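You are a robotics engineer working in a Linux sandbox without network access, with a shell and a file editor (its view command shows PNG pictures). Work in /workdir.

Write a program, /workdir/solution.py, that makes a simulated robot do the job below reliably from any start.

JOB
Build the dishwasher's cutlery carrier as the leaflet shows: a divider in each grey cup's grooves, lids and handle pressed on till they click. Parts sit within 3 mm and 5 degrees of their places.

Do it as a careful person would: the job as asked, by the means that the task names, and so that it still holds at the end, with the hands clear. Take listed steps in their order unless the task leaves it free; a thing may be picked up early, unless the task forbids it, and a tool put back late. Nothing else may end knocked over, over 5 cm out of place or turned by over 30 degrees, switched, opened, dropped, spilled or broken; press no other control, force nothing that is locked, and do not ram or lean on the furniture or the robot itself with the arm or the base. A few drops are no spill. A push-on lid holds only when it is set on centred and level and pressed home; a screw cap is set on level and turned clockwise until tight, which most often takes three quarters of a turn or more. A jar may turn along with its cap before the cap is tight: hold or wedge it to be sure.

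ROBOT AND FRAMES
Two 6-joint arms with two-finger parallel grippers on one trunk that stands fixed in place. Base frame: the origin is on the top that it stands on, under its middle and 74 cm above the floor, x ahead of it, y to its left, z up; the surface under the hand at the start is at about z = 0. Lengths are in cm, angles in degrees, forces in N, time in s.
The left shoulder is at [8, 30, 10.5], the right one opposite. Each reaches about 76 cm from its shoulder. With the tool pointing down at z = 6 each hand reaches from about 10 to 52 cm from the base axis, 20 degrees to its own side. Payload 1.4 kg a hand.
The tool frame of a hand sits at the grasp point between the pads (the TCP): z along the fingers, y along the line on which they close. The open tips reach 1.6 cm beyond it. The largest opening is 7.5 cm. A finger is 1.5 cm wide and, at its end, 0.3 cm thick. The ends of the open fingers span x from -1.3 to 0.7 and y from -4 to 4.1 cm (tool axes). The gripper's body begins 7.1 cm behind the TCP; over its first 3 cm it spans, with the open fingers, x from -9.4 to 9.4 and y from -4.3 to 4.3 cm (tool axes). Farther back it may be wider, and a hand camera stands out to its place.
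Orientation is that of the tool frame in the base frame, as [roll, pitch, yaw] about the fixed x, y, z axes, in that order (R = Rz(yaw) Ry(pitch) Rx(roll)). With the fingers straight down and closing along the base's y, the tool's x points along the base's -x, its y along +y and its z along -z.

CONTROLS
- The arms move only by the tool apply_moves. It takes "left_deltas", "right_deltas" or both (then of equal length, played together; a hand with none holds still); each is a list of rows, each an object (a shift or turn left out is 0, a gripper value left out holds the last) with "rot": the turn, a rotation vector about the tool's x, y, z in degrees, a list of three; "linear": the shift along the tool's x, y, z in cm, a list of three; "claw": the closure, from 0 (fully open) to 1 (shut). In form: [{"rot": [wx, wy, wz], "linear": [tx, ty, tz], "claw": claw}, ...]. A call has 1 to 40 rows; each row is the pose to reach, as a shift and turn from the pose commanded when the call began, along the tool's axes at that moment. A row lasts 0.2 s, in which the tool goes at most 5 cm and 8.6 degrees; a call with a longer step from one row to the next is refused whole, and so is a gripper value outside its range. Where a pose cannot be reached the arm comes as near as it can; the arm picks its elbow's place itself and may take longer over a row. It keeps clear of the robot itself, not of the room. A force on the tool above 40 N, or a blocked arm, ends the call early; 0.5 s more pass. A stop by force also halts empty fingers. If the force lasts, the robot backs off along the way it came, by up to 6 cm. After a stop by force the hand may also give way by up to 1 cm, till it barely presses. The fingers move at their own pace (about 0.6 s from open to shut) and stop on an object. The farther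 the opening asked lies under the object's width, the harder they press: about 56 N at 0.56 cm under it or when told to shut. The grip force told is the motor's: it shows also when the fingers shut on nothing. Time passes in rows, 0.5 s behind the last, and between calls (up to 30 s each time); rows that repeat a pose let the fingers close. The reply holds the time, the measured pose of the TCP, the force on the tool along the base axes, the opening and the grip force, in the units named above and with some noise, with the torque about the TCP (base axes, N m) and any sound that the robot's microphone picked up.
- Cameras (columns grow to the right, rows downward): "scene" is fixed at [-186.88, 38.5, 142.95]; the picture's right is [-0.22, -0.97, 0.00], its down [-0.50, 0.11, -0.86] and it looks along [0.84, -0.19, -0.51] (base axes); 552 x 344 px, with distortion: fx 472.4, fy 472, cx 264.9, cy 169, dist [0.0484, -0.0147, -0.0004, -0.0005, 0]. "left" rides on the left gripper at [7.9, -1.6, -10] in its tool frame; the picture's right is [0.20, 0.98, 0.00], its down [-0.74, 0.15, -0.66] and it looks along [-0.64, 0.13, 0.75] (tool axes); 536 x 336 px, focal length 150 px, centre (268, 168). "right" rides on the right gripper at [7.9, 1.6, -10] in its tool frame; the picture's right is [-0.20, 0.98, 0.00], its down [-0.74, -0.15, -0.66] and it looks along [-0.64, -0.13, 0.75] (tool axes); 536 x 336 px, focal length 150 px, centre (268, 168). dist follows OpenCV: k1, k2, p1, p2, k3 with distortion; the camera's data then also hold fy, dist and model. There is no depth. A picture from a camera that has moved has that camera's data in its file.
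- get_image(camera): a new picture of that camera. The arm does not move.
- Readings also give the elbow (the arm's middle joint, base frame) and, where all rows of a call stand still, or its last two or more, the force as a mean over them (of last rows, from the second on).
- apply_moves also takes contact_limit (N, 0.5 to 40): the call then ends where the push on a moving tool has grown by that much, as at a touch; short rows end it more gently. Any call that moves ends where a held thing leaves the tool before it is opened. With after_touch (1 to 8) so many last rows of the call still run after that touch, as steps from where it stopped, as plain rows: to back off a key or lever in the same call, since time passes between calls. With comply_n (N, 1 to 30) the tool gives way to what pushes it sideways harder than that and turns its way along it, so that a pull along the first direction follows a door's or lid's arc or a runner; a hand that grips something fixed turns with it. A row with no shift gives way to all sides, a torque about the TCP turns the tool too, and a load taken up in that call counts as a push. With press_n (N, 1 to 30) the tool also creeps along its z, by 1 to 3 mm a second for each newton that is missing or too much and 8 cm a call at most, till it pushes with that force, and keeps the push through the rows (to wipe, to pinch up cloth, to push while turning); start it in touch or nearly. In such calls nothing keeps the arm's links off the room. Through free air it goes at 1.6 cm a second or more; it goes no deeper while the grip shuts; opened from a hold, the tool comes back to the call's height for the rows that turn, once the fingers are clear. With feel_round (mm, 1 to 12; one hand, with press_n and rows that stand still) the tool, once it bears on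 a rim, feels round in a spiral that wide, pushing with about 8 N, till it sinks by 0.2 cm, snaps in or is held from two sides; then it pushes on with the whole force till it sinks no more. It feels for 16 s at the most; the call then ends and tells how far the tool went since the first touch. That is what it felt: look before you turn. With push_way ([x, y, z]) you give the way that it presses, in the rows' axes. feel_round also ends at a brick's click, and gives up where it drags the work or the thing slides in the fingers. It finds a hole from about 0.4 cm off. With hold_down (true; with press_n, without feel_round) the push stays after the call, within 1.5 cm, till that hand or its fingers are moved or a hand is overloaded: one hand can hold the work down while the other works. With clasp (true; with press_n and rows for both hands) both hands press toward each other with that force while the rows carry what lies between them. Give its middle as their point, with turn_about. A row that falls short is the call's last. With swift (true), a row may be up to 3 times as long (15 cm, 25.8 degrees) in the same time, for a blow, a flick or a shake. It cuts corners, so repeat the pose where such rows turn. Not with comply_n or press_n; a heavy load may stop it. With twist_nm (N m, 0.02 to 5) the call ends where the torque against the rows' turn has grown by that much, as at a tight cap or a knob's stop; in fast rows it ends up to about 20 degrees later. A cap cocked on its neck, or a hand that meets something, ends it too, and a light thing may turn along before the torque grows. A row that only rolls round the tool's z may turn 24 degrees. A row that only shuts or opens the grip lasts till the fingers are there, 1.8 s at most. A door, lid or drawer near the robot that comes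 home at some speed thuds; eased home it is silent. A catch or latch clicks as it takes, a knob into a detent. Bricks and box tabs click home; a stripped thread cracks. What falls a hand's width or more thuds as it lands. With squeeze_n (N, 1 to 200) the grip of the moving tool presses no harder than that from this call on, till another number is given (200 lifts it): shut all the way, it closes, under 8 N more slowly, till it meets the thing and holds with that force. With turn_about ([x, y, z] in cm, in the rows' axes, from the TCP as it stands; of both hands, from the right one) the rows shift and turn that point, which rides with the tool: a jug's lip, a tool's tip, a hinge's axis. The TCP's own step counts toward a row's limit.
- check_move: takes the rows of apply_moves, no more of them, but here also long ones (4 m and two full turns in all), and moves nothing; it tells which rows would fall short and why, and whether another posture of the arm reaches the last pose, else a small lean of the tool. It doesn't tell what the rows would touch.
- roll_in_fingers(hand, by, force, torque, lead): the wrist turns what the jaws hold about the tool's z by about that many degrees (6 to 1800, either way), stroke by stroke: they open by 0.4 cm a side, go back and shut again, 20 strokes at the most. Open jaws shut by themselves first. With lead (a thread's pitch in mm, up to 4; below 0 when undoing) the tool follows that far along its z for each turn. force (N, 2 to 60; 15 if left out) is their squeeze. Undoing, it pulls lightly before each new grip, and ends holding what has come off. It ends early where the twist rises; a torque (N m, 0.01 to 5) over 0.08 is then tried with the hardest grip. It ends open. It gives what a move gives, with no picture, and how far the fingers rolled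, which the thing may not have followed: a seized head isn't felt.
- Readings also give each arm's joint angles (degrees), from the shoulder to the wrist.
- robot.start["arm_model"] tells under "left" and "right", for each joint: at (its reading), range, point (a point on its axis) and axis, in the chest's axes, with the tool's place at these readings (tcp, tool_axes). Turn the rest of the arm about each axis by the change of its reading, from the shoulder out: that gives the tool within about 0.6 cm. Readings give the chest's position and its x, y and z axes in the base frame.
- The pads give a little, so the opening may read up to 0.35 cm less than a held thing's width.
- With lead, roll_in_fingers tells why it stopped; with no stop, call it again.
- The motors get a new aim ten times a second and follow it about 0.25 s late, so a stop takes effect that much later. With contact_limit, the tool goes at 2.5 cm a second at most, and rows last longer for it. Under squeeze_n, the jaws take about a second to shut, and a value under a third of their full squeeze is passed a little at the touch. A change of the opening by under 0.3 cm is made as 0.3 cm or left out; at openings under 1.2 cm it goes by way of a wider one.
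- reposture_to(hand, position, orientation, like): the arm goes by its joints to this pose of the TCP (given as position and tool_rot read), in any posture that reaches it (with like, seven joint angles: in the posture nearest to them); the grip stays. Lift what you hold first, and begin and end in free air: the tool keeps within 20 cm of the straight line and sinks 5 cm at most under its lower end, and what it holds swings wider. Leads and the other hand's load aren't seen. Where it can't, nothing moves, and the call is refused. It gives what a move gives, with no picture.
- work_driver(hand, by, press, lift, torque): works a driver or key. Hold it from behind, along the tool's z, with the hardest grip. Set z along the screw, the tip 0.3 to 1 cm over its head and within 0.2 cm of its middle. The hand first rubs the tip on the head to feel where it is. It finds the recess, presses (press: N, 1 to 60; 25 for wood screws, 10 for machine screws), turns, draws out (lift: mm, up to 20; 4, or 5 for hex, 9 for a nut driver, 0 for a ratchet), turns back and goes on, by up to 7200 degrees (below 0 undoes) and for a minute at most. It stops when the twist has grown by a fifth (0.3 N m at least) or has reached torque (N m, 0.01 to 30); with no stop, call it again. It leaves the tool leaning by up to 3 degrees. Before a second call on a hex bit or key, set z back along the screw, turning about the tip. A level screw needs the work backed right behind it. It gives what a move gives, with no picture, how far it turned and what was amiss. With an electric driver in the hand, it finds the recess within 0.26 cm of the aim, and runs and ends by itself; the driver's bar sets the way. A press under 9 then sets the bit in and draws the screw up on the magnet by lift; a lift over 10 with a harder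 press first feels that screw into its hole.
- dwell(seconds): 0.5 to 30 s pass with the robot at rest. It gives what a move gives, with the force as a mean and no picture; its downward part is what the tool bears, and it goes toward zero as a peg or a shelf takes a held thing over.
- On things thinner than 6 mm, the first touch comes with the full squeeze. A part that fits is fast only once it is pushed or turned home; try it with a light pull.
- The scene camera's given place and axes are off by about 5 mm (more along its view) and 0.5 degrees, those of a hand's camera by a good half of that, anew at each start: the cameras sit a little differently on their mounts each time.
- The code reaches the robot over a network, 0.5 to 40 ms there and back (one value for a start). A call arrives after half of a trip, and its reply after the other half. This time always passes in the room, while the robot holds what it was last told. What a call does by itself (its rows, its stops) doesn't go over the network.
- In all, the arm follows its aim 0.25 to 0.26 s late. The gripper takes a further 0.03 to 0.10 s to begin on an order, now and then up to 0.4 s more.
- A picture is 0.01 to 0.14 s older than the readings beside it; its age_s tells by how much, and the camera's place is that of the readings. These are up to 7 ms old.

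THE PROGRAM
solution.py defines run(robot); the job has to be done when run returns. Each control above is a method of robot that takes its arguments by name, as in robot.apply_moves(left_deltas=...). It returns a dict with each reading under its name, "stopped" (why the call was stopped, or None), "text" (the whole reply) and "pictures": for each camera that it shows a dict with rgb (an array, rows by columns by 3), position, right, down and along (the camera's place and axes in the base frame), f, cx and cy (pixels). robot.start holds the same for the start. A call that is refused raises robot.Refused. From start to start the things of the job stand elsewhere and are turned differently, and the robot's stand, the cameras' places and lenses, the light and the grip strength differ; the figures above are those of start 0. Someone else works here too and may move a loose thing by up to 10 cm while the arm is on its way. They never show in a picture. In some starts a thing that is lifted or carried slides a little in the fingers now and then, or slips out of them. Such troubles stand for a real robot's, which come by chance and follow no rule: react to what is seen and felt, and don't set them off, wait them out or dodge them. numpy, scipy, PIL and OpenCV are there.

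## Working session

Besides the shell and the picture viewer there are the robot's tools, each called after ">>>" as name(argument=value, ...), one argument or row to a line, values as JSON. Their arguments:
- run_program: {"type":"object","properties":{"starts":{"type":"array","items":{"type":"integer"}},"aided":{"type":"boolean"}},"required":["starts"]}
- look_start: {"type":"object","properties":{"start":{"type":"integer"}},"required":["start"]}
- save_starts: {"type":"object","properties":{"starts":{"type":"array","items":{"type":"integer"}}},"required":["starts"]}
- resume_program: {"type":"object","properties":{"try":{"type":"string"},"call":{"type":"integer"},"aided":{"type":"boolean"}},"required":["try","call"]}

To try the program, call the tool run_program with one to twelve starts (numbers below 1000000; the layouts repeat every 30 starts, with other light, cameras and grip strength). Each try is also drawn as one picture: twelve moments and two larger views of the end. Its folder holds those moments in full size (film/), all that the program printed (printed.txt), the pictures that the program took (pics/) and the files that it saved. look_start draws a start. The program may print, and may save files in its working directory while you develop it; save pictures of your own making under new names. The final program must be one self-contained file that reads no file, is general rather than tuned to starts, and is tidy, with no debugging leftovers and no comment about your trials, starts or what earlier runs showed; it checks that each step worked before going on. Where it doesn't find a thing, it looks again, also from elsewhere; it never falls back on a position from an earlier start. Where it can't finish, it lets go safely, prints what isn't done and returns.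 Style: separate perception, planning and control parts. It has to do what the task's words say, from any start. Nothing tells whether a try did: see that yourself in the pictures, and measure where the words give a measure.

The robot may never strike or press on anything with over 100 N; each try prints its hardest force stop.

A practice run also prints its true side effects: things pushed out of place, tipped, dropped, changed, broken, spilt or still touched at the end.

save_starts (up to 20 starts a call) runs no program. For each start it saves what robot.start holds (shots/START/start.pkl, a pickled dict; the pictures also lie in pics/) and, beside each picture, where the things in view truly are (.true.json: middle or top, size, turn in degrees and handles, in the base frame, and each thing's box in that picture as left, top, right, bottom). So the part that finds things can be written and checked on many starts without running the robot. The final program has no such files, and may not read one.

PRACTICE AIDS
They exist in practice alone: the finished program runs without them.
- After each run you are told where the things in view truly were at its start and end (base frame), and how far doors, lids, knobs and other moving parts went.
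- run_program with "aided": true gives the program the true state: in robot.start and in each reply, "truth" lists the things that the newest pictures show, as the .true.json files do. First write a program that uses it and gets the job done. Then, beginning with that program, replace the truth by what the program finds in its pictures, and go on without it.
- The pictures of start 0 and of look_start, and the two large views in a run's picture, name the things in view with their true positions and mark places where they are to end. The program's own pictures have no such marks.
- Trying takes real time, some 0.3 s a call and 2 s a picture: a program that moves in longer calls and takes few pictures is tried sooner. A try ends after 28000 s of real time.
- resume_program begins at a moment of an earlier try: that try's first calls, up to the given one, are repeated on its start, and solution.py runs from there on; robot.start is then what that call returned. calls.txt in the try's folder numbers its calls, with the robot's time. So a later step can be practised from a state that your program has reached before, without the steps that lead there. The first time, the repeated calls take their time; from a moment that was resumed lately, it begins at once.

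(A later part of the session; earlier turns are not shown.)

```bash
cd /workdir; wc -l src/*.py; cat src/a_geometry.py src/b_parts.py
```

```text
   232 src/a_geometry.py
   149 src/b_parts.py
   525 src/c_perception.py
   230 src/d_search.py
   414 src/e_planning.py
   150 src/f_control.py
   333 src/g_job.py
  2033 total
"""Builds the dishwasher's cutlery carrier: cups, dividers, lids and handle, in the leaflet's order.

Lengths are in cm and angles in degrees, unless a name says otherwise. A pose is a 4 x 4 matrix.
A twist is a small motion: a shift, then a rotation vector in radians.
"""
import contextlib
import functools
import itertools

import cv2
import numpy as np
from scipy.linalg import block_diag
from scipy.spatial import cKDTree
from scipy.spatial.transform import Rotation


class Setback(Exception):
    """A step did not work out; the job looks again and goes on from what it sees."""


# ======================================================================================
# Geometry
# ======================================================================================

def shift(x, y, z):
    pose = np.eye(4)
    pose[:3, 3] = x, y, z
    return pose


def turn(axis, degrees):
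    """The rotation about 'x', 'y' or 'z'; an array of angles gives an array of poses."""
    angle = np.radians(degrees)
    i, j = {"x": (1, 2), "y": (2, 0), "z": (0, 1)}[axis]
    pose = np.zeros(np.shape(angle) + (4, 4)) + np.eye(4)
    pose[..., i, i] = pose[..., j, j] = np.cos(angle)
    pose[..., j, i] = np.sin(angle)
    pose[..., i, j] = -np.sin(angle)
    return pose


def inverse(pose):
    result = np.zeros_like(pose)
    result[..., :3, :3] = np.swapaxes(pose[..., :3, :3], -1, -2)
    result[..., :3, 3:] = -result[..., :3, :3] @ pose[..., :3, 3:]
    result[..., 3, 3] = 1
    return result


def carry(pose, points):
    return points @ np.swapaxes(pose[..., :3, :3], -1, -2) + pose[..., None, :3, 3]


def from_twist(twist):
    pose = shift(*twist[:3])
    pose[:3, :3] = cv2.Rodrigues(np.array(twist[3:], float))[0]
    return pose


def to_twist(pose):
    return np.r_[pose[:3, 3], Rotation.from_matrix(pose[:3, :3]).as_rotvec()]


def adjoint(pose):
    """Turns a twist in the pose's own axes into one in its parent's axes."""
    x, y, z = pose[:3, 3]
    result = np.zeros((6, 6))
    result[:3, :3] = result[3:, 3:] = pose[:3, :3]
    result[:3, 3:] = np.array([[0, -z, y], [z, 0, -x], [-y, x, 0]]) @ pose[:3, :3]
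    return result


def spread(*sigmas, about=np.eye(4)):
    """The covariance of a twist, from three deviations in cm and three in degrees along a pose's axes."""
    return adjoint(about) * np.r_[sigmas[:3], np.radians(sigmas[3:])] ** 2 @ adjoint(about).T


def gap(a, b):
    """The distance and the angle between two poses."""
    twist = to_twist(inverse(a) @ b)
    return np.linalg.norm(twist[:3]), np.degrees(np.linalg.norm(twist[3:]))


def heading(pose):
    return np.degrees(np.arctan2(pose[1, 0], pose[0, 0]))


def on_table(x, y, yaw):
    """A level pose at the table's height; arrays of the three give an array of poses."""
    pose = turn("z", yaw)
    pose[..., 0, 3], pose[..., 1, 3] = x, y
    return pose


def pointing_down(position, yaw=0.0, pitch=0.0):
    """A tool pose whose camera faces along yaw, the fingers leaning that way by pitch."""
    return shift(*position) @ turn("z", yaw) @ turn("y", 180 - pitch)


def raised(pose, height):
    return shift(0, 0, height) @ pose


def between(a, b, share):
    return a @ from_twist(share * to_twist(inverse(a) @ b))


def beads(start, end, step):
    count = int(np.ceil(np.linalg.norm(np.subtract(end, start)[:3]) / step)) + 1
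    return np.linspace(start, end, count)


# ======================================================================================
# The robot's build
# ======================================================================================

SIDES = {"left": 1, "right": -1}
JOINT_LOW = np.array([-148.0, -88, 2, -88, 2, -118])
JOINT_HIGH = np.array([173.0, 118, 175, 88, 178, 118])
UPPER_ARM, FOREARM, WRIST_LINK = 26.4, np.array([24.5, 0, 6.0]), 7.4
TOOL = shift(16.63, 0, -4.4) @ turn("y", 90)
OPEN = 7.5


def arm_base(sign):
    return shift(6, 30 * sign, 10.49)


def link_frames(sign, joints):
    """The frames of the six joints and of the tool, for one posture or an array of them."""
    q = np.moveaxis(joints, -1, 0)
    steps = [turn("z", -sign * q[0]),
             shift(2, 0, 0) @ turn("y", q[1]),
             shift(0, 0, UPPER_ARM) @ turn("y", q[2] - 90),
             shift(*FOREARM) @ turn("y", q[3]),
             shift(WRIST_LINK, 0, 0) @ turn("z", sign * (q[4] - 90)),
             turn("x", -sign * q[5]),
             TOOL]
    return list(itertools.accumulate(steps, np.matmul, initial=arm_base(sign)))[1:]


def joint_axes(sign, frames):
    """Each joint's twist per radian, as columns, in the base frame."""
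    columns = [(-sign, 2), (1, 1), (1, 1), (1, 1), (sign, 2), (-sign, 0)]
    axes = np.stack([way * f[..., :3, k] for (way, k), f in zip(columns, frames)], -2)
    origins = np.stack([f[..., :3, 3] for f in frames[:6]], -2)
    return np.swapaxes(np.concatenate([np.cross(origins, axes), axes], -1), -1, -2)


def solve_joints(sign, tool):
    """The elbow-up posture that gives a tool pose (or an array of them); NaN beyond reach."""
    wrist = inverse(arm_base(sign)) @ tool @ inverse(TOOL)
    x, y, z = np.moveaxis(wrist[..., :3, 3], -1, 0)
    azimuth = np.degrees(np.arctan2(y, x))
    local = turn("z", -azimuth) @ wrist
    side = np.degrees(np.arcsin(np.clip(local[..., 1, 0], -1, 1)))
    pitch = (np.degrees(np.arctan2(-local[..., 2, 0], local[..., 0, 0])) + 90) % 360 - 90
    rest = turn("z", -side) @ turn("y", -pitch) @ local
    roll = np.degrees(np.arctan2(rest[..., 2, 1], rest[..., 1, 1]))
    out = np.hypot(x, y) - 2 - WRIST_LINK * np.cos(np.radians(pitch))
    up = z + WRIST_LINK * np.sin(np.radians(pitch))
    span, fore = np.hypot(out, up), np.linalg.norm(FOREARM)
    with np.errstate(invalid="ignore"):
        at_elbow = np.arccos((UPPER_ARM ** 2 + fore ** 2 - span ** 2) / (2 * UPPER_ARM * fore))
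        at_shoulder = np.arccos((UPPER_ARM ** 2 + span ** 2 - fore ** 2) / (2 * UPPER_ARM * span))
    shoulder = np.degrees(np.arctan2(out, up) - at_shoulder)
    elbow = 180 - np.degrees(at_elbow - np.arctan2(FOREARM[2], FOREARM[0]))
    return np.stack([-sign * azimuth, shoulder, elbow, pitch - shoulder - elbow + 90,
                     90 + sign * side, -sign * roll], -1)


def joint_room(joints):
    """Degrees left to the nearest joint limit."""
    return np.nan_to_num(np.minimum(joints - JOINT_LOW, JOINT_HIGH - joints).min(-1), nan=-99)


def gravity_torques(sign, frames):
    """What the links' weight puts on each joint, in N m."""
    masses = [(1, (0, 0, 13), 1.4), (2, (12, 0, 5), 1.0), (3, (5, 0, 2), 0.45),
              (4, (0, 0, 0), 0.4), (5, (7, 0, 0), 0.7)]
    axes = joint_axes(sign, frames)
    torques = 0
    for link, centre, mass in masses:
        x, y = np.moveaxis((frames[link] @ np.r_[centre, 1])[..., :2, None], -2, 0)
        rise = axes[..., 2, :] + axes[..., 3, :] * y - axes[..., 4, :] * x
        torques = torques - 0.098 * mass * rise * (np.arange(6) <= link)
    return torques


def camera_mount(sign):
    pose = shift(7.92, -1.64 * sign, -10.02)
    axes = [[0.2035 * sign, 0.979, 0], [-0.7385, 0.1535 * sign, -0.6566], [-0.643, 0.1337 * sign, 0.7542]]
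    pose[:3, :3] = Rotation.from_matrix(np.transpose(axes)).as_matrix()
    return pose


# A finger's corners in the tool frame; y counts outward from its gripping face.
FINGER = np.array([[0.75, 0, 1.4], [0.75, 0.25, 1.4], [-0.5, 0, 1.6], [-0.5, 0.25, 1.6],
                   [0.8, 0, -1.3], [0.8, 0.75, -1.3], [-2.4, 0, -1.3], [-2.4, 0.75, -1.3],
                   [0.8, 0, -5.6], [0.8, 2.45, -5.6], [-5.8, 0, -5.6], [-5.8, 2.5, -5.6]])

# The outline of the open right hand as its camera sees it: line ends in the tool frame.
HAND_OUTLINE = np.array([
    [-5.20, 6.43, -6.10, 0.73, 6.22, -6.27], [0.80, 6.17, -5.54, 0.83, 4.52, -1.64],
    [0.83, 4.40, -1.23, 0.83, 3.98, 1.07], [-4.53, 3.81, -5.17, -0.26, 3.65, 0.97],
    [0.69, -6.02, -6.82, 0.67, -6.03, -5.08], [0.69, -5.98, -4.89, 0.68, -4.48, -1.25],
    [0.70, -4.38, -0.83, 0.76, -3.95, 1.13], [-4.14, -3.68, -3.78, -0.40, -3.63, 1.14],
    [-0.02, 2.99, -7.10, -0.04, 0.16, -7.12], [0.48, -0.46, -6.35, 0.46, -1.54, -6.32],
    [-4.02, 2.76, -10.17, -4.02, 2.83, -9.19], [-4.05, -2.87, -10.15, -4.03, -2.91, -9.01],
]).reshape(-1, 2, 3)


def finger_corners(opening):
    return [(FINGER + [0, opening / 2, 0]) * [1, way, 1] for way in (1, -1)]


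# Balls that enclose the arm: link, then x, y, z and radius of the first and the last ball of a row.
ARM_BALLS = [(1, (0, 0, 7, 5), (0, 0, 26.4, 4.8)), (2, (3, 0, 5, 4), (24.5, 0, 6, 4)),
             (3, (3, 0, 0, 4), (7.4, 0, 4, 4.5)), (5, (0, 0, 0, 3.8), (6, 0, 0, 3.5)),
             (6, (-7.8, -4.4, -7.6, 1.8), (-7.8, 4.4, -7.6, 1.8)),
             (6, (-4.4, -4.4, -7.6, 1.9), (-4.4, 4.4, -7.6, 1.9)),
             (6, (-0.8, -4.4, -7.6, 1.8), (-0.8, 4.4, -7.6, 1.8)),
             (6, (1, 0, -12, 1.8), (6, 0, -11, 1.8)), (6, (8.5, -1.6, -10.7, 2), (8.5, 1.6, -10.7, 2))]


def arm_balls(frames):
    """Centres and radii of the balls round an arm, its fingers left out."""
    rows = [(link, beads(first, last, 0.9 * first[3])) for link, first, last in ARM_BALLS]
    return (np.concatenate([carry(frames[link], row[:, :3]) for link, row in rows], -2),
            np.concatenate([row[:, 3] for _, row in rows]))


# ======================================================================================
# The parts
# ======================================================================================

class Solid:
    """A shape that is symmetric in x and y, built by adding and cutting out boxes in turn.

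    A box is (x0, x1, y0, y1, z0, z1, filled). The shape keeps points along its edges;
    their salience is the share of them that is worth looking for.
    """

    def __init__(self, boxes, spacing=0.3):
        mirrored = [(np.round([sorted((sx * b[0], sx * b[1])), sorted((sy * b[2], sy * b[3])), b[4:6]], 3), b[6])
                    for b in boxes for sx in (1, -1) for sy in (1, -1)]
        self.cuts = [np.unique([ends[axis] for ends, _ in mirrored]) for axis in range(3)]
        self.filled = np.zeros([len(c) + 1 for c in self.cuts], bool)
        for ends, filled in mirrored:
            self.filled[tuple(slice(*np.searchsorted(c, e) + 1) for c, e in zip(self.cuts, ends))] = filled
        self.low, self.high = (np.array([c[end] for c in self.cuts]) for end in (0, -1))
        rows = np.concatenate([row for axis in range(3) for row in self._edges(axis, spacing)])
        self.points, self.along, self.outward = rows[:, :3], rows[:, 3:6], rows[:, 6:9]
        self.convex, self.salience = rows[:, 9] > 0, np.ones(len(rows))

    def _edges(self, a, spacing):
        """Yields rows of point, direction, outward signs and convexity for the edges along axis a."""
        b, c = (a + 1) % 3, (a + 2) % 3
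        cells = self.filled.transpose(a, b, c).astype(int)
        codes = cells[:, :-1, :-1] + 2 * cells[:, 1:, :-1] + 4 * cells[:, :-1, 1:] + 8 * cells[:, 1:, 1:]
        corners = {1: (1, 1, 1), 2: (-1, 1, 1), 4: (1, -1, 1), 8: (-1, -1, 1),
                   14: (-1, -1, 0), 13: (1, -1, 0), 11: (-1, 1, 0), 7: (1, 1, 0)}
        for j, k in zip(*np.nonzero(np.isin(codes, list(corners)).any(0))):
            stop = 0
            for code, run in itertools.groupby(codes[:, j, k]):
                start, stop = stop, stop + len(list(run))
                if code not in corners:
                    continue
                first, last = self.cuts[a][start - 1], self.cuts[a][stop - 1]
                if last - first > 0.32:
                    rows = np.zeros((max(1, round((last - first) / spacing)), 10))
                    rows[:, a] = first + (np.arange(len(rows)) + 0.5) / len(rows) * (last - first)
                    rows[:, [b, c, 3 + a]] = self.cuts[b][j], self.cuts[c][k], 1
                    rows[:, [6 + b, 6 + c, 9]] = corners[code]
                    yield rows

    def hides(self, eye, points):
        """Whether the shape lies between the eye and each point."""
        rays = points - eye
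        rays[np.abs(rays) < 1e-9] = 1e-9
        ends = np.stack([self.low - eye, self.high - eye])[:, None] / rays
        near, far = np.maximum(ends.min(0).max(1), 0), np.minimum(ends.max(0).min(1), 1)
        hidden = np.zeros(len(points), bool)
        index = np.nonzero(near < far)[0]
        if len(index):
            rays = rays[index]
            steps = np.concatenate([(c - e) / r[:, None] for c, e, r in zip(self.cuts, eye, rays.T)], 1)
            steps = np.sort(np.clip(steps, near[index, None], far[index, None]), 1)
            row, column = np.nonzero(np.diff(steps) > 1e-6)
            middles = eye + (steps[row, column] + steps[row, column + 1])[:, None] / 2 * rays[row]
            inside = self.filled[tuple(np.searchsorted(c, m) for c, m in zip(self.cuts, middles.T))]
            hidden[index[row[inside]]] = True
        return hidden


CUBE = np.array(list(itertools.product((-1, 1), repeat=3)))
WOOD, GREY, GREEN, BLUE = range(4)


class Kind:
    """A sort of thing: its plain body (boxes), the hue of each box and the openings that detail it.

    The roughness tells how far the true thing may differ from this shape.
    """

    def __init__(self, name, hues, body, details=(), spacing=0.3, roughness=0.02):
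        self.name, self.rest, self.least_quality = name, np.eye(4), 0.2
        self.plain = Solid([box + (True,) for box in body], spacing)
        self.fine = Solid([box + (True,) for box in body] + list(details), spacing)
        self.fine.salience[cKDTree(self.plain.points).query(self.fine.points)[0] > 0.6 * spacing] = 0.3
        corners = np.reshape(body, (-1, 3, 2))
        self.box_middles, self.box_halves = corners.mean(2), np.diff(corners)[..., 0] / 2
        grids = [itertools.product(*(beads([a], [b], 1.5)[:, 0] for a, b in box)) for box in corners]
        grid = np.array([point for grid in grids for point in grid])
        self.dots = np.unique(np.round(np.concatenate([grid, grid * [-1, -1, 1]]), 2), axis=0)
        self.middle = (self.plain.low + self.plain.high) / 2
        self.roughness = roughness ** 2 * spread(1, 1, 1, 4, 4, 4, about=shift(*self.middle))
        self.boxes = np.array([(middle + half * CUBE) * [way, way, 1]
                               for middle, half in zip(self.box_middles, self.box_halves) for way in (1, -1)])
        self.box_hues = np.repeat(np.broadcast_to(hues, len(body)), 2)

    def distance(self, points):
        """How far points in the thing's own axes are from its body; below zero inside it."""
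        folded = np.c_[np.abs(points[:, :2]), points[:, 2]]
        beyond = np.abs(folded[:, None] - self.box_middles) - self.box_halves
        return (np.linalg.norm(np.maximum(beyond, 0), axis=2) + np.minimum(beyond.max(2), 0)).min(1)


def holes(xs, ys, zs):
    return [(*x, *y, *z, False) for x in xs for y in ys for z in zs]


def slots(middles, width):
    return [(m - width / 2, m + width / 2) for m in middles]


CUP_HEIGHT, CUP_FLOOR = 10.0, 0.3
CUP_BODY = [(2.6, 2.9, -4.5, 4.5, 0, 10), (-2.9, 2.9, 4.2, 4.5, 0, 10), (-2.9, 2.9, -4.5, 4.5, 0, 0.3)]
CUP_SLOTS = (holes(slots((0, 1.04, 2.08), 0.4), [(4.2, 4.5)], [(1, 3.6), (4.2, 8.8)])
             + holes([(2.6, 2.9)], slots(0.975 * np.arange(0.5, 4), 0.4), [(1, 3.6), (4.2, 8.8)]))
LID_BODY = [(-2.9, 2.9, -4.5, 4.5, 0.7, 1), (-1.5, 1.5, -0.57, 0.57, 1, 2.6)]
LID_SKIRT = [(2.4, 2.55, 0, 4.15, 0, 0.7, True), (0, 2.55, 4.0, 4.15, 0, 0.7, True)]

GREY_CUP = Kind("grey cup", GREY, CUP_BODY, CUP_SLOTS)
GREEN_CUP = Kind("green cup", GREEN, CUP_BODY, CUP_SLOTS)
BLUE_LID = Kind("slotted lid", BLUE, LID_BODY,
                LID_SKIRT + holes([(0, 0.8), (1.13, 2.4)], [(0.17, 2.08), (2.42, 4)], [(0.7, 1)]))
GREEN_LID = Kind("mesh lid", GREEN, LID_BODY, LID_SKIRT)
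DIVIDER = Kind("divider", GREY, [(-2.55, 2.55, -0.13, 0.13, 0, 8.9)],
               holes([(0, 0.26), (0.76, 1.28), (1.78, 2.05)], [(0, 0.13)], [(0.5, 4.2), (4.7, 8.4)]))
FRAME = Kind("frame", GREY,
             [(-12.5, 12.5, -4.85, 4.85, 0, 0.35), (-12.5, 12.5, 4.62, 4.85, 0, 2.85),
              (-0.1, 0.1, -4.85, 4.85, 0, 2.85), (6.1, 6.3, -4.85, 4.85, 0, 2.85),
              (12.3, 12.5, -4.85, 4.85, 0, 2.85), (13.0, 14.45, -1.43, 1.43, 0, 3.6)],
             holes([(k * 1.045 + 0.21, min(k * 1.045 + 0.84, 12.1)) for k in range(12)],
                   [(0.2, 2.22), (2.62, 4.4)], [(0, 0.35)])
             + [(12.5, 14.8, 0, 1.2, 0, 0.35, True), (12.5, 13.0, 0, 0.8, 0, 2.5, True),
                (13.27, 14.2, 0, 1.18, 0.35, 3.6, False)])
HANDLE = Kind("handle", (GREY, GREY, BLUE),
              [(13.45, 14.05, -1, 1, 0, 17.6), (-14.05, 14.05, -1, 1, 16.95, 17.6), (-5.5, 5.5, -1.15, 1.15, 16.05, 17.75)])
DIVIDER_STAND = Kind("divider stand", WOOD,
                     [(-11.5, 11.5, -3, 3, 0, 1.2), (-3, 3, -0.6, 0.6, 0, 3), (4.8, 10.8, -0.6, 0.6, 0, 3)],
                     spacing=0.5, roughness=0.15)
HANDLE_STAND = Kind("handle stand", WOOD, [(-15, 15, -3, 3, 0, 1.2), (13, 14.5, -1.45, 1.45, 0, 3.4)],
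                    spacing=0.5, roughness=0.12)
LEAFLET = Kind("leaflet", GREY, [(-21, 21, -0.1, 0.1, 0, 30)], spacing=1.0, roughness=0.4)
TRUNK = Kind("trunk", GREY, [(-5.5, 5.5, -5.5, 5.5, 0, 7), (-3.5, 3.5, -3.5, 3.5, 0, 12), (-2, 2, -2, 2, 0, 70)],
             spacing=3)
GRIPPER = Solid([(0, 1.6, 0, 0.8, -1.8, 1.4, True), (0, 3, 0, 2, -5.6, -1.8, True), (0, 6, 0, 4.5, -20, -5.6, True)], 3)

LEAFLET.rest, LEAFLET.least_quality = turn("x", 30), 0.15

CUPS, LIDS = (GREY_CUP, GREEN_CUP), (BLUE_LID, GREEN_LID)
STAND_FLOOR, DIVIDER_PITCH = 1.2, 7.8
FRAME_FLOOR, FRAME_WALL, SOCKET_TOP, BAY_PITCH = 0.4, 2.85, 3.6, 6.2
LID_SKIRT_HEIGHT, GROOVE_DEPTH = 0.7, 8.65
CLICKING, CARRIED = (*LIDS, HANDLE), (*CUPS, *LIDS, DIVIDER, HANDLE)
PROUD = 0.4
HANDLE_OUTLINE = np.array([(x, 0, z) for x in (-14, 14) for z in (0, 9, 17.6)] + [(x, 0, 17.6) for x in (-7, 0, 7)])
```

```bash
cd /workdir; cat src/c_perception.py
```

```text
# ======================================================================================
# Perception
# ======================================================================================

class Picture:
    """A hand camera's picture, prepared for measuring edges and colours."""

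    def __init__(self, shot, hand):
        rgb = shot["rgb"].astype(np.float32)
        self.height, self.width = rgb.shape[:2]
        self.focal, self.centre = shot["f"], np.array([shot["cx"], shot["cy"]]) - 0.5
        self.tone = cv2.GaussianBlur(np.log(rgb + 20), (0, 0), 0.6)
        self.rgb, self.hand, self.joints, self.opening = rgb, hand, hand.joints, hand.opening
        slopes = np.hypot(*np.gradient(self.tone.mean(2)))
        self.contrast = np.clip(0.2 * np.percentile(slopes, 97), 0.035, 0.06)

    def blind(self):
        """Marks the pixels that the camera's own hand takes up."""
        mask = np.zeros((self.height, self.width), np.uint8)
        housing = np.array([[73, 168], [-47, 168], [-87, 128], [-117, 83], [-104, 56], [108, 56], [103, 108]])
        cv2.fillPoly(mask, [np.int32(housing * [-self.hand.sign, 1] + self.centre + 0.5)], 1)
        for corners in finger_corners(self.opening):
            for piece in (corners[:8], corners[4:]):
                pixels = np.int32(np.round(self.project(carry(inverse(self.hand.mount()), piece))))
                cv2.fillConvexPoly(mask, cv2.convexHull(pixels), 1)
        return cv2.dilate(mask, np.ones((5, 5), np.uint8))

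    def to_camera(self):
        return inverse(self.hand.camera_at(self.joints))

    def size_of(self, kind, pose):
        """How large a thing at this pose in the camera shows."""
        points = carry(pose, kind.plain.points[::8])
        return np.sum(self.shows(points) / np.maximum(np.linalg.norm(points, axis=1), 15) ** 2)

    def project(self, points):
        return self.focal * points[..., :2] / np.maximum(points[..., 2:], 0.5) + self.centre

    def shows(self, points):
        """Whether points (in the camera's axes) fall into the free part of the picture."""
        pixels = self.project(points)
        inside = (points[..., 2] > 1.5) & (pixels > 2).all(-1) & (pixels < [self.width - 3, self.height - 3]).all(-1)
        return inside & (self.lookup(self.blind, pixels) == 0)

    def lookup(self, layer, pixels):
        columns = np.clip(pixels[..., 0] + 0.5, 0, self.width - 1).astype(int)
        rows = np.clip(pixels[..., 1] + 0.5, 0, self.height - 1).astype(int)
        return layer[rows, columns]

    def hues(self):
        """Each pixel's class of colour; the hand's dark grey housing gives the white balance."""
        housing = self.rgb[-28:-4, self.width // 2 - 18:self.width // 2 + 18].mean((0, 1))
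        tone = np.log(cv2.GaussianBlur(self.rgb, (0, 0), 0.7) + 5) - np.log(housing + 5)
        chroma = tone[..., [0, 2]] - tone[..., [1]]
        classes = {WOOD: (0.2, -0.22), GREY: (0, 0), GREEN: (-0.7, -0.06), BLUE: (-0.4, 0.4)}
        return np.argmin([np.sum((chroma - np.float32(classes[hue])) ** 2, -1) for hue in sorted(classes)], 0)

    def directions(self):
        """For each pixel and eight directions, how well an edge nearby runs that way."""
        grey = self.tone.mean(2, keepdims=True)
        vivid = grey + 2 * (self.tone - grey)
        dx, dy = (cv2.Sobel(vivid, -1, *order, scale=1 / 8) for order in ((1, 0), (0, 1)))
        xx, yy, xy = (np.mean(product, 2) for product in (dx * dx, dy * dy, dx * dy))
        strength, across = (xx + yy) / (xx + yy + 0.05 ** 2), np.arctan2(2 * xy, xx - yy)
        layers = np.dstack([strength * np.maximum(-np.cos(across - k * np.pi / 4), 0) ** 3 for k in range(8)])
        layers = cv2.GaussianBlur(cv2.dilate(np.float32(layers), np.ones((3, 3))), (0, 0), 1.0)
        return layers - 0.5 * cv2.blur(layers, (15, 15))

    def runs_along(self, points, ahead):
        """How well an edge runs from each point (in the camera's axes) toward the one ahead of it."""
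        pixels = self.project(points)
        run = self.project(ahead) - pixels
        direction = np.round(np.arctan2(run[..., 1:], run[..., :1]) * 8 / np.pi).astype(int) % 8
        return np.take_along_axis(self.lookup(self.directions, pixels), direction, -1)[..., 0]

    def edges_across(self, pixels, normals, reach):
        """Scans across each pixel in half-pixel steps: the edges' offsets and strengths (0 to 1)."""
        steps = np.arange(-reach - 1, reach + 1.1, 0.5, dtype=np.float32)
        line = np.float32(pixels)[:, None] + steps[:, None] * np.float32(normals)[:, None]
        sideways = np.float32(normals[:, None, ::-1] * [1, -1])
        profile = sum(cv2.remap(self.tone, line + k * sideways, None, cv2.INTER_LINEAR,
                                borderMode=cv2.BORDER_REPLICATE) for k in (-1, 0, 1)) / 3
        red, green, blue = np.moveaxis(profile[:, 2:] - profile[:, :-2], -1, 0)
        grey = (red + green + blue) / 3
        slope = np.sqrt(grey ** 2 + 4 * ((red - grey) ** 2 + (green - grey) ** 2 + (blue - grey) ** 2))
        before, here, after = slope[:, :-2], slope[:, 1:-1], slope[:, 2:]
        peak = (here >= after) & (here > before)
        offsets = steps[2:-2] + 0.25 * peak * (before - after) / np.minimum(before - 2 * here + after, -1e-6)
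        return offsets, peak * here ** 2 / (here ** 2 + self.contrast ** 2)


class Edges:
    """Points on a thing's edges, in its own axes, that a picture should show."""

    def __init__(self, picture, points, along):
        self.picture, self.points, self.along = picture, points, along
        self.share, self.clarity = 1.0, np.ones(len(points))

    @classmethod
    def in_view(cls, picture, solid, pose, screens=(), most=600):
        """The solid's edges that neither it nor the screens (solid, pose in the camera) hide."""
        eye = inverse(pose)[:3, 3]
        facing = ((eye - solid.points) * solid.outward > 0).sum(1)
        index = np.nonzero(np.where(solid.convex, facing > 0, facing == 2))[0]
        lifted = solid.points + 0.02 * solid.outward
        index = index[~solid.hides(eye, lifted[index])]
        unscreened = max(len(index), 1)
        index = index[picture.shows(carry(pose, solid.points[index]))]
        for other, other_pose in screens:
            camera = inverse(other_pose)
            index = index[~other.hides(camera[:3, 3], carry(camera @ pose, lifted[index]))]
        tally = np.cumsum(solid.salience[index])
        chosen = index[np.diff(np.floor(tally * min(most / max(tally.max(initial=0), 1), 1)), prepend=0) > 0]
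        edges = cls(picture, solid.points[chosen], solid.along[chosen])
        edges.share = len(index) / unscreened
        if len(index):
            edges.discount_crowded(pose, solid.points[index], solid.along[index])
        return edges

    def discount_crowded(self, pose, points, along):
        """Trusts an edge less where a parallel one runs too near for the picture to tell them apart."""
        pixels, normals, _, _ = self.linearise(pose)
        apart = np.float32(self.picture.project(carry(pose, points)))[None] - np.float32(pixels)[:, None]
        across = np.abs(apart[..., 0] * normals[:, :1] + apart[..., 1] * normals[:, 1:])
        lengthwise = np.abs(apart[..., 0] * normals[:, 1:] - apart[..., 1] * normals[:, :1])
        rival = (across > 0.4) & (lengthwise < 2.5) & (self.along @ along.T > 0.5)
        self.clarity = np.clip((np.where(rival, across, 9).min(1) / 2.5) ** 2, 0.15, 1)

    def linearise(self, pose):
        """Pixels, normals, the pixels' shift along these per twist of the thing, and weights."""
        points, along = carry(pose, self.points), self.along @ pose[:3, :3].T
        depth = np.maximum(points[:, 2:], 1.0)
        tangents = along[:, :2] * depth - points[:, :2] * along[:, 2:]
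        lengths = np.linalg.norm(tangents, axis=1, keepdims=True) + 1e-9
        normals = tangents[:, ::-1] * [-1, 1] / lengths
        scale = self.picture.focal / depth
        gradient = np.c_[normals, -(normals * points[:, :2] / depth).sum(1)] * scale @ pose[:3, :3]
        weights = np.minimum(0.15 * lengths * scale / depth, 1)[:, 0] * self.clarity
        return self.picture.project(points), normals, np.c_[gradient, np.cross(self.points, gradient)], weights

    def doubt(self, pose, covariance):
        """How many pixels the edges may be off."""
        _, _, jacobian, weights = self.linearise(pose)
        return np.sqrt(np.average((jacobian @ covariance * jacobian).sum(1), weights=weights))

    def match(self, poses):
        """A quick score for each of many poses."""
        points, ahead = (carry(np.float32(poses), np.float32(self.points + k * self.along)) for k in (0, 0.2))
        return np.mean(self.picture.runs_along(points, ahead) * self.picture.shows(points), 1)

    def search(self, pose, twist, covariance, scale, rng):
        """The best of many twists that move the edges by about `scale` pixels."""
        pixels, normals, jacobian, weights = self.linearise(pose @ from_twist(twist))
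        prior = np.linalg.inv(covariance)
        narrowed = np.linalg.inv(prior + jacobian.T * weights @ jacobian / (weights.sum() * scale ** 2))
        trials = rng.standard_normal((700, 6)) @ np.linalg.cholesky(narrowed).T * 1.3
        trials[0] = 0
        reach, width = np.ceil(3 * scale), max(0.8, scale / 3)
        _, strengths = self.picture.edges_across(pixels, normals, reach)
        table = np.zeros_like(strengths)
        for k in range(-int(4 * width), int(4 * width) + 1):
            np.maximum(table, np.roll(strengths, k, 1) * np.float32(np.exp(-(k / width) ** 2 / 8)), out=table)
        table[:, [0, -1]] = 0.2
        columns = np.clip(2 * (np.float32(trials) @ np.float32(jacobian.T) + reach) + 0.5, 0, table.shape[1] - 1)
        scores = table[np.arange(len(table)), columns.astype(np.int32)] @ weights / weights.sum()
        trials += twist
        return trials[np.argmax(scores - 0.004 * (trials @ prior * trials).sum(1))]

    def refine(self, pose, twist, covariance):
        """Draws the edges onto the nearest ones in the picture: twist, its information and a score."""
        prior = np.linalg.inv(covariance)
        for width in (1.5, 1.2, 1.0, 0.8, 0.8):
            pixels, normals, jacobian, weights = self.linearise(pose @ from_twist(twist))
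            offsets, strengths = self.picture.edges_across(pixels, normals, np.ceil(2.5 * width))
            strengths = strengths * np.exp(-0.5 * (offsets / width) ** 2)
            best = np.arange(len(pixels)), strengths.argmax(1)
            independent = 30 / (30 + weights.sum())
            weighted = jacobian.T * weights * strengths[best] * independent / (0.5 * width) ** 2
            information = weighted @ jacobian
            twist = twist + np.linalg.solve(information + prior, weighted @ offsets[best] - prior @ twist)
        return twist, information, np.average(strengths[best], weights=weights)


class Fit:
    """Where a picture shows a thing that was expected at `pose` in the camera, give or take `covariance`."""

    def __init__(self, picture, kind, pose, covariance, screens, rng):
        self.score = self.size = self.doubt = 0.0
        edges, twist = Edges.in_view(picture, kind.plain, pose, screens, 250), np.zeros(6)
        self.share = edges.share
        if len(edges.points) < 15:
            return
        self.doubt = edges.doubt(pose, covariance)
        scale = min(1.5 * self.doubt, 14)
        while scale > 4:
            twist = edges.search(pose, twist, covariance, scale, rng)
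            scale /= 2
        edges = Edges.in_view(picture, kind.fine, pose @ from_twist(twist), screens)
        if len(edges.points) < 15:
            return
        while scale > 1.2:
            twist = edges.search(pose, twist, covariance, scale, rng)
            scale /= 2
        twist, information, self.score = edges.refine(pose, twist, covariance)
        trust = np.linalg.inv(np.eye(6) + information @ kind.roughness)
        self.information, self.pull = trust @ information, trust @ np.linalg.solve(covariance, twist)
        self.pose = pose @ from_twist(twist)
        self.size = edges.linearise(self.pose)[3].sum()

    def good(self):
        """A strong match, the stronger where it could have caught the wrong edges."""
        return self.size > 25 and self.score > (0.45 if self.share > 0.55 or self.doubt < 2.5 else 0.62)


def mean_score(fits):
    return sum(fit.size * fit.score for fit in fits) / (sum(fit.size for fit in fits) + 1)


class Hand:
    """What is known of one arm: its readings, and by how much the true hand lies off them."""

    BASE, OFFSET, SAG, PLAY, TOOL, MOUNT = (slice(k, k + 6) for k in range(0, 36, 6))
    PLAY_COVARIANCE = np.diag([0.15, 0.15, 0.2, 0.25, 0.3, 0.3]) ** 2

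    def __init__(self, world, side):
        self.world, self.side, self.sign = world, side, SIDES[side]
        mean = np.zeros(36)
        mean[self.BASE] = 0, 0, -0.3, 0, np.radians(-1.1), 0
        mean[self.SAG] = 0, 0.07, 0.07, 0.5, 0.15, 0
        self.slot = world.extend(mean, block_diag(
            spread(0.8, 0.3, 0.4, 0.3, 0.5, 0.3), np.diag([0.5, 0.6, 1, 1, 1.3, 2]) ** 2,
            np.diag([0.01, 0.04, 0.1, 0.2, 0.2, 0.01]) ** 2, self.PLAY_COVARIANCE,
            spread(0.25, 0.25, 0.3, 0.3, 0.3, 0.3), spread(0.15, 0.16, 0.25, 0.2, 0.2, 0.2)))
        self.joints, self.opening, self.grip = np.zeros(6), OPEN, None

    def read(self, reply):
        tool = shift(*reply[self.side + "_position"])
        tool[:3, :3] = Rotation.from_euler("xyz", reply[self.side + "_tool_rot"], degrees=True).as_matrix()
        joints, finer = np.delete(reply[self.side + "_joint angles"], 2), solve_joints(self.sign, tool)
        if np.all(np.abs(finer - joints) < 1):
            joints = finer
        self.assume(joints)
        self.opening = reply[self.side + "_grip_width"]

    def assume(self, joints):
        """Takes the arm to stand at these readings; the joints' play is forgotten as far as they differ."""
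        moved = np.abs(joints - self.joints)
        kept = np.exp(-(moved + 0.3 * moved.max()) / 25)
        self.world.fade(self.slot[self.PLAY], kept, self.PLAY_COVARIANCE * (1 - kept ** 2))
        self.joints = joints

    def frames(self, joints):
        """The true frames of links and tool at these joint readings."""
        errors = self.world.state[self.slot]
        sag = errors[self.SAG] * gravity_torques(self.sign, link_frames(self.sign, joints))
        base = arm_base(self.sign) @ from_twist(errors[self.BASE]) @ inverse(arm_base(self.sign))
        frames = [base @ f for f in link_frames(self.sign, joints + errors[self.OFFSET] + errors[self.PLAY] + sag)]
        frames[-1] = frames[-1] @ from_twist(errors[self.TOOL])
        return frames

    def joints_for(self, tool):
        """The joint readings at which the tool truly has this pose (or array of poses)."""
        joints = wanted = solve_joints(self.sign, tool)
        for _ in range(3):
            joints = joints + wanted - solve_joints(self.sign, self.frames(joints)[-1])
        return joints

    def pose(self):
        return self.frames(self.joints)[-1]

    def mount(self):
        return camera_mount(self.sign) @ from_twist(self.world.state[self.slot[self.MOUNT]])

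    def camera_at(self, joints):
        return self.frames(joints)[-1] @ self.mount()

    def camera(self):
        return self.camera_at(self.joints)

    def locate(self):
        """The tool's pose, and its twist in the base frame per change of the world's state."""
        frames = self.frames(self.joints)
        per_degree = np.radians(joint_axes(self.sign, frames))
        torques = gravity_torques(self.sign, frames)
        jacobian = np.zeros((6, len(self.world.state)))
        jacobian[:, self.slot[:self.MOUNT.start]] = np.hstack([
            adjoint(arm_base(self.sign)), per_degree, per_degree * torques, per_degree, adjoint(frames[-1])])
        return frames[-1], jacobian

    def locate_camera(self):
        tool, jacobian = self.locate()
        camera = tool @ self.mount()
        jacobian[:, self.slot[self.MOUNT]] = adjoint(camera)
        return camera, jacobian


class Part:
    """A thing whose pose is tracked: on the table, in a hand or seated in another part."""

    def __init__(self, world, kind):
        self.world, self.kind, self.found = world, kind, False
        self.slot = world.extend(np.zeros(6), np.eye(6))
        self.parent, self.anchor, self.slack = None, np.eye(4), np.zeros((6, 6))

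    def put(self, parent, pose, covariance, slack=None):
        """Sets the pose anew, in the axes of the parent (None for the table).

        The slack tells how the part may shift unnoticed; it is the covariance if left out.
        """
        self.parent, self.anchor, self.slack = parent, pose, covariance if slack is None else slack
        self.world.fade(self.slot, np.zeros(6), covariance)
        self.found = True

    def lay(self, pose, sigma=0.3):
        """Sets the pose anew as one of rest: standing on the table, or lying anyhow."""
        if np.allclose(pose[2], self.kind.rest[2], atol=0.02):
            level = inverse(pose) @ shift(*pose[:2, 3], 0)
            self.put(None, pose, spread(sigma, sigma, 0.01, 0.03, 0.03, min(10 * sigma, 30), about=level),
                     spread(0.3, 0.3, 0.002, 0.01, 0.01, 3, about=level))
        else:
            loose = spread(1, 1, 1, 10, 10, 10, about=shift(*self.kind.middle))
            self.put(None, pose, sigma ** 2 * loose, 0.07 * loose)

    def lose(self):
        """Keeps the pose only as a hint where to look for the part."""
        self.put(None, self.pose(), np.eye(6))
        self.found = False

    def root(self):
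        """The part at the bottom of the assembly that this one is in."""
        return self.parent.root() if isinstance(self.parent, Part) else self

    def members(self):
        return [part for part in self.world.stock if part.root() is self]

    def loosen(self, covariance):
        self.world.fade(self.slot, np.ones(6), covariance)

    def slips(self, count):
        """Random motions of the part in its own axes, well beyond its slack; in a seat, it can only rise."""
        twists = self.world.rng.multivariate_normal(np.zeros(6), 9 * self.slack, count, method="eigh")
        if isinstance(self.parent, Part):
            twists[:, 2] = np.abs(twists[:, 2])
        return np.linalg.matrix_power(np.array([from_twist(twist / 8) for twist in twists]), 8)

    def local(self):
        return self.anchor @ from_twist(self.world.state[self.slot])

    def pose(self):
        return self.local() if self.parent is None else self.parent.pose() @ self.local()

    def locate(self):
        pose, jacobian = np.eye(4), np.zeros((6, len(self.world.state)))
        if self.parent is not None:
            pose, jacobian = self.parent.locate()
        pose = pose @ self.local()
        jacobian[:, self.slot] = adjoint(pose)
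        return pose, jacobian


class World:
    """A Kalman filter over both arms' errors and the poses of all things found."""

    def __init__(self):
        self.state, self.covariance = np.zeros(0), np.zeros((0, 0))
        self.rng = np.random.default_rng(0)
        self.hands = {side: Hand(self, side) for side in SIDES}
        self.stock = []

    @property
    def parts(self):
        """The things whose place is known."""
        return [part for part in self.stock if part.root().found]

    def missing(self):
        return [part for part in self.stock if part.root() is part and not part.found]

    def extend(self, mean, covariance):
        self.state, self.covariance = np.r_[self.state, mean], block_diag(self.covariance, covariance)
        return np.arange(len(self.state))[-len(mean):]

    def fade(self, slot, kept, covariance):
        self.state[slot] *= kept
        self.covariance[slot] *= kept[:, None]
        self.covariance[:, slot] *= kept
        self.covariance[np.ix_(slot, slot)] += covariance

    def add(self, kind):
        self.stock.append(Part(self, kind))
        return self.stock[-1]

    def all(self, kind):
        return [part for part in self.parts if part.kind is kind]

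    def other(self, hand):
        return next(other for other in self.hands.values() if other is not hand)

    def load(self, hand):
        """The part in that hand, if any."""
        return next((part for part in self.parts if part.parent is hand), None)

    def seen_from(self, hand, thing):
        """A thing's pose in the hand's camera, and its own twist per change of the state."""
        camera, camera_jacobian = hand.locate_camera()
        pose, jacobian = thing.locate()
        return inverse(camera) @ pose, adjoint(inverse(pose)) @ (jacobian - camera_jacobian)

    def absorb(self, hand, thing, measured, information, pull):
        """Corrects the state by a fit: the thing's pose in the camera, and which way the edges still pull it."""
        start = self.state.copy()
        for _ in range(2):
            pose, jacobian = self.seen_from(hand, thing)
            cross = self.covariance @ jacobian.T
            gain = cross @ np.linalg.inv(np.eye(6) + information @ jacobian @ cross)
            miss = to_twist(inverse(pose) @ measured) + jacobian @ (self.state - start)
            self.state = start + gain @ (pull + information @ miss)
        self.covariance -= gain @ information @ cross.T
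        self.covariance = (self.covariance + self.covariance.T) / 2

    def measure_mount(self, hand, picture):
        """Finds how the camera sits on the open hand from the hand's outline."""
        lines = HAND_OUTLINE * [1, -hand.sign, 1]
        points = np.concatenate([np.linspace(a, b, 21)[1::2] for a, b in lines])
        along = np.repeat(lines[:, 1] - lines[:, 0], 10, 0)
        edges = Edges(picture, points, along / np.linalg.norm(along, axis=1, keepdims=True))
        pose, jacobian = self.seen_from(hand, hand)
        covariance, twist = jacobian @ self.covariance @ jacobian.T, np.zeros(6)
        for scale in (6, 3, 1.5):
            twist = edges.search(pose, twist, covariance, scale, self.rng)
        twist, information, score = edges.refine(pose, twist, covariance)
        if score > 0.45:
            self.absorb(hand, hand, pose @ from_twist(twist), information, np.linalg.solve(covariance, twist))

    @contextlib.contextmanager
    def as_in(self, picture):
        """Takes the arm to stand, for a while, as it did when it took an earlier picture."""
        now = picture.hand.joints
        picture.hand.assume(picture.joints)
        yield picture.hand
        picture.hand.assume(now)

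    @contextlib.contextmanager
    def on_trial(self, missing):
        """Undoes what is learnt while a missing thing is tried at some place."""
        before = self.state.copy(), self.covariance.copy()
        yield
        (self.state, self.covariance), missing.found = before, False

    def poses_in(self, hand):
        """Each known thing's pose in the hand's camera."""
        camera = inverse(hand.camera())
        return {part: camera @ part.pose() for part in self.parts}

    def screens(self, hand, part):
        """The shapes that may hide a part from the hand's camera, with their poses in it."""
        gripper = GRIPPER, inverse(hand.camera()) @ self.other(hand).pose() @ shift(-1, 0, 0)
        return [(other.kind.plain, pose) for other, pose in self.poses_in(hand).items() if other is not part] + [gripper]

    def largest_first(self, hand, picture):
        poses = self.poses_in(hand)
        return sorted(poses, key=lambda part: -picture.size_of(part.kind, poses[part]))

    def fit(self, hand, picture, part):
        """Fits one part where it is expected, and takes a good fit in."""
        pose, jacobian = self.seen_from(hand, part)
        fit = Fit(picture, part.kind, pose, jacobian @ self.covariance @ jacobian.T, self.screens(hand, part), self.rng)
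        if fit.good():
            self.absorb(hand, part, fit.pose, fit.information, fit.pull)
        return fit

    def likely_slips(self, hand, picture, link, part):
        """The wide motions of a link that bring one of its parts best onto the picture's edges."""
        pose, own, slips = self.seen_from(hand, part)[0], inverse(link.pose()) @ part.pose(), link.slips(2500)
        edges = Edges.in_view(picture, part.kind.plain, pose, self.screens(hand, part), 100)
        return slips[np.argsort(-edges.match(pose @ inverse(own) @ slips @ own))[:3]] if len(edges.points) else []

    def follow(self, hand, picture, link, parts, widely=False):
        """Fits the parts that move with a link: as expected or, if that suits them all clearly better, shifted.

        A seated link can only be found to stand proud of its seat.
        """
        def moment():
            return self.state.copy(), self.covariance.copy(), link.anchor

        def outcome(handicap):
            fits = {part: self.fit(hand, picture, part) for part in parts}
            rating = mean_score(fits.values()) - handicap
            possible = link.root() is link or link.pose()[2, 3] > height + PROUD
            shown = link.parent is hand or any(fit.good() for fit in fits.values())
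            if not handicap or possible and shown and rating > 0.42:
                outcomes.append((rating, fits, moment()))
            self.state, self.covariance, link.anchor = start[0].copy(), start[1].copy(), start[2]

        start, height, outcomes = moment(), link.pose()[2, 3], []
        outcome(0)
        plain_to_see = [part for part, fit in outcomes[0][1].items() if fit.share > 0.25]
        if plain_to_see and widely:
            for slip in self.likely_slips(hand, picture, link, plain_to_see[0]):
                link.put(link.parent, link.local() @ slip, link.slack / 2, link.slack)
                outcome(0.08 if link.parent is hand else 0.12)
        elif plain_to_see and outcomes[0][0] < 0.7:
            link.loosen(link.slack)
            outcome(0.05)
        _, fits, (self.state, self.covariance, link.anchor) = max(outcomes, key=lambda result: result[0])
        return fits

    def track(self, hand, picture, wanted=(), most=6):
        """Fits the wanted things and those that show best, what the other hand holds last, and returns their fits."""
        order = [part for rank, part in enumerate(self.largest_first(hand, picture)) if rank < most or part in wanted]
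        order.sort(key=lambda part: part.parent is self.other(hand))
        assemblies, fits = {}, {}
        for part in order:
            assemblies.setdefault(part.root(), []).append(part)
        for root, parts in assemblies.items():
            fits.update(self.follow(hand, picture, root, parts))
        for part in order:
            if fits[part].size > 40 and (part in wanted or part.root() is not part and fits[part].share > 0.5):
                for link, parts in {part.root(): assemblies.pop(part.root(), []), part: [part]}.items():
                    if parts and mean_score([fits[member] for member in parts]) < 0.55:
                        fits.update(self.follow(hand, picture, link, parts, widely=True))
        return fits
```

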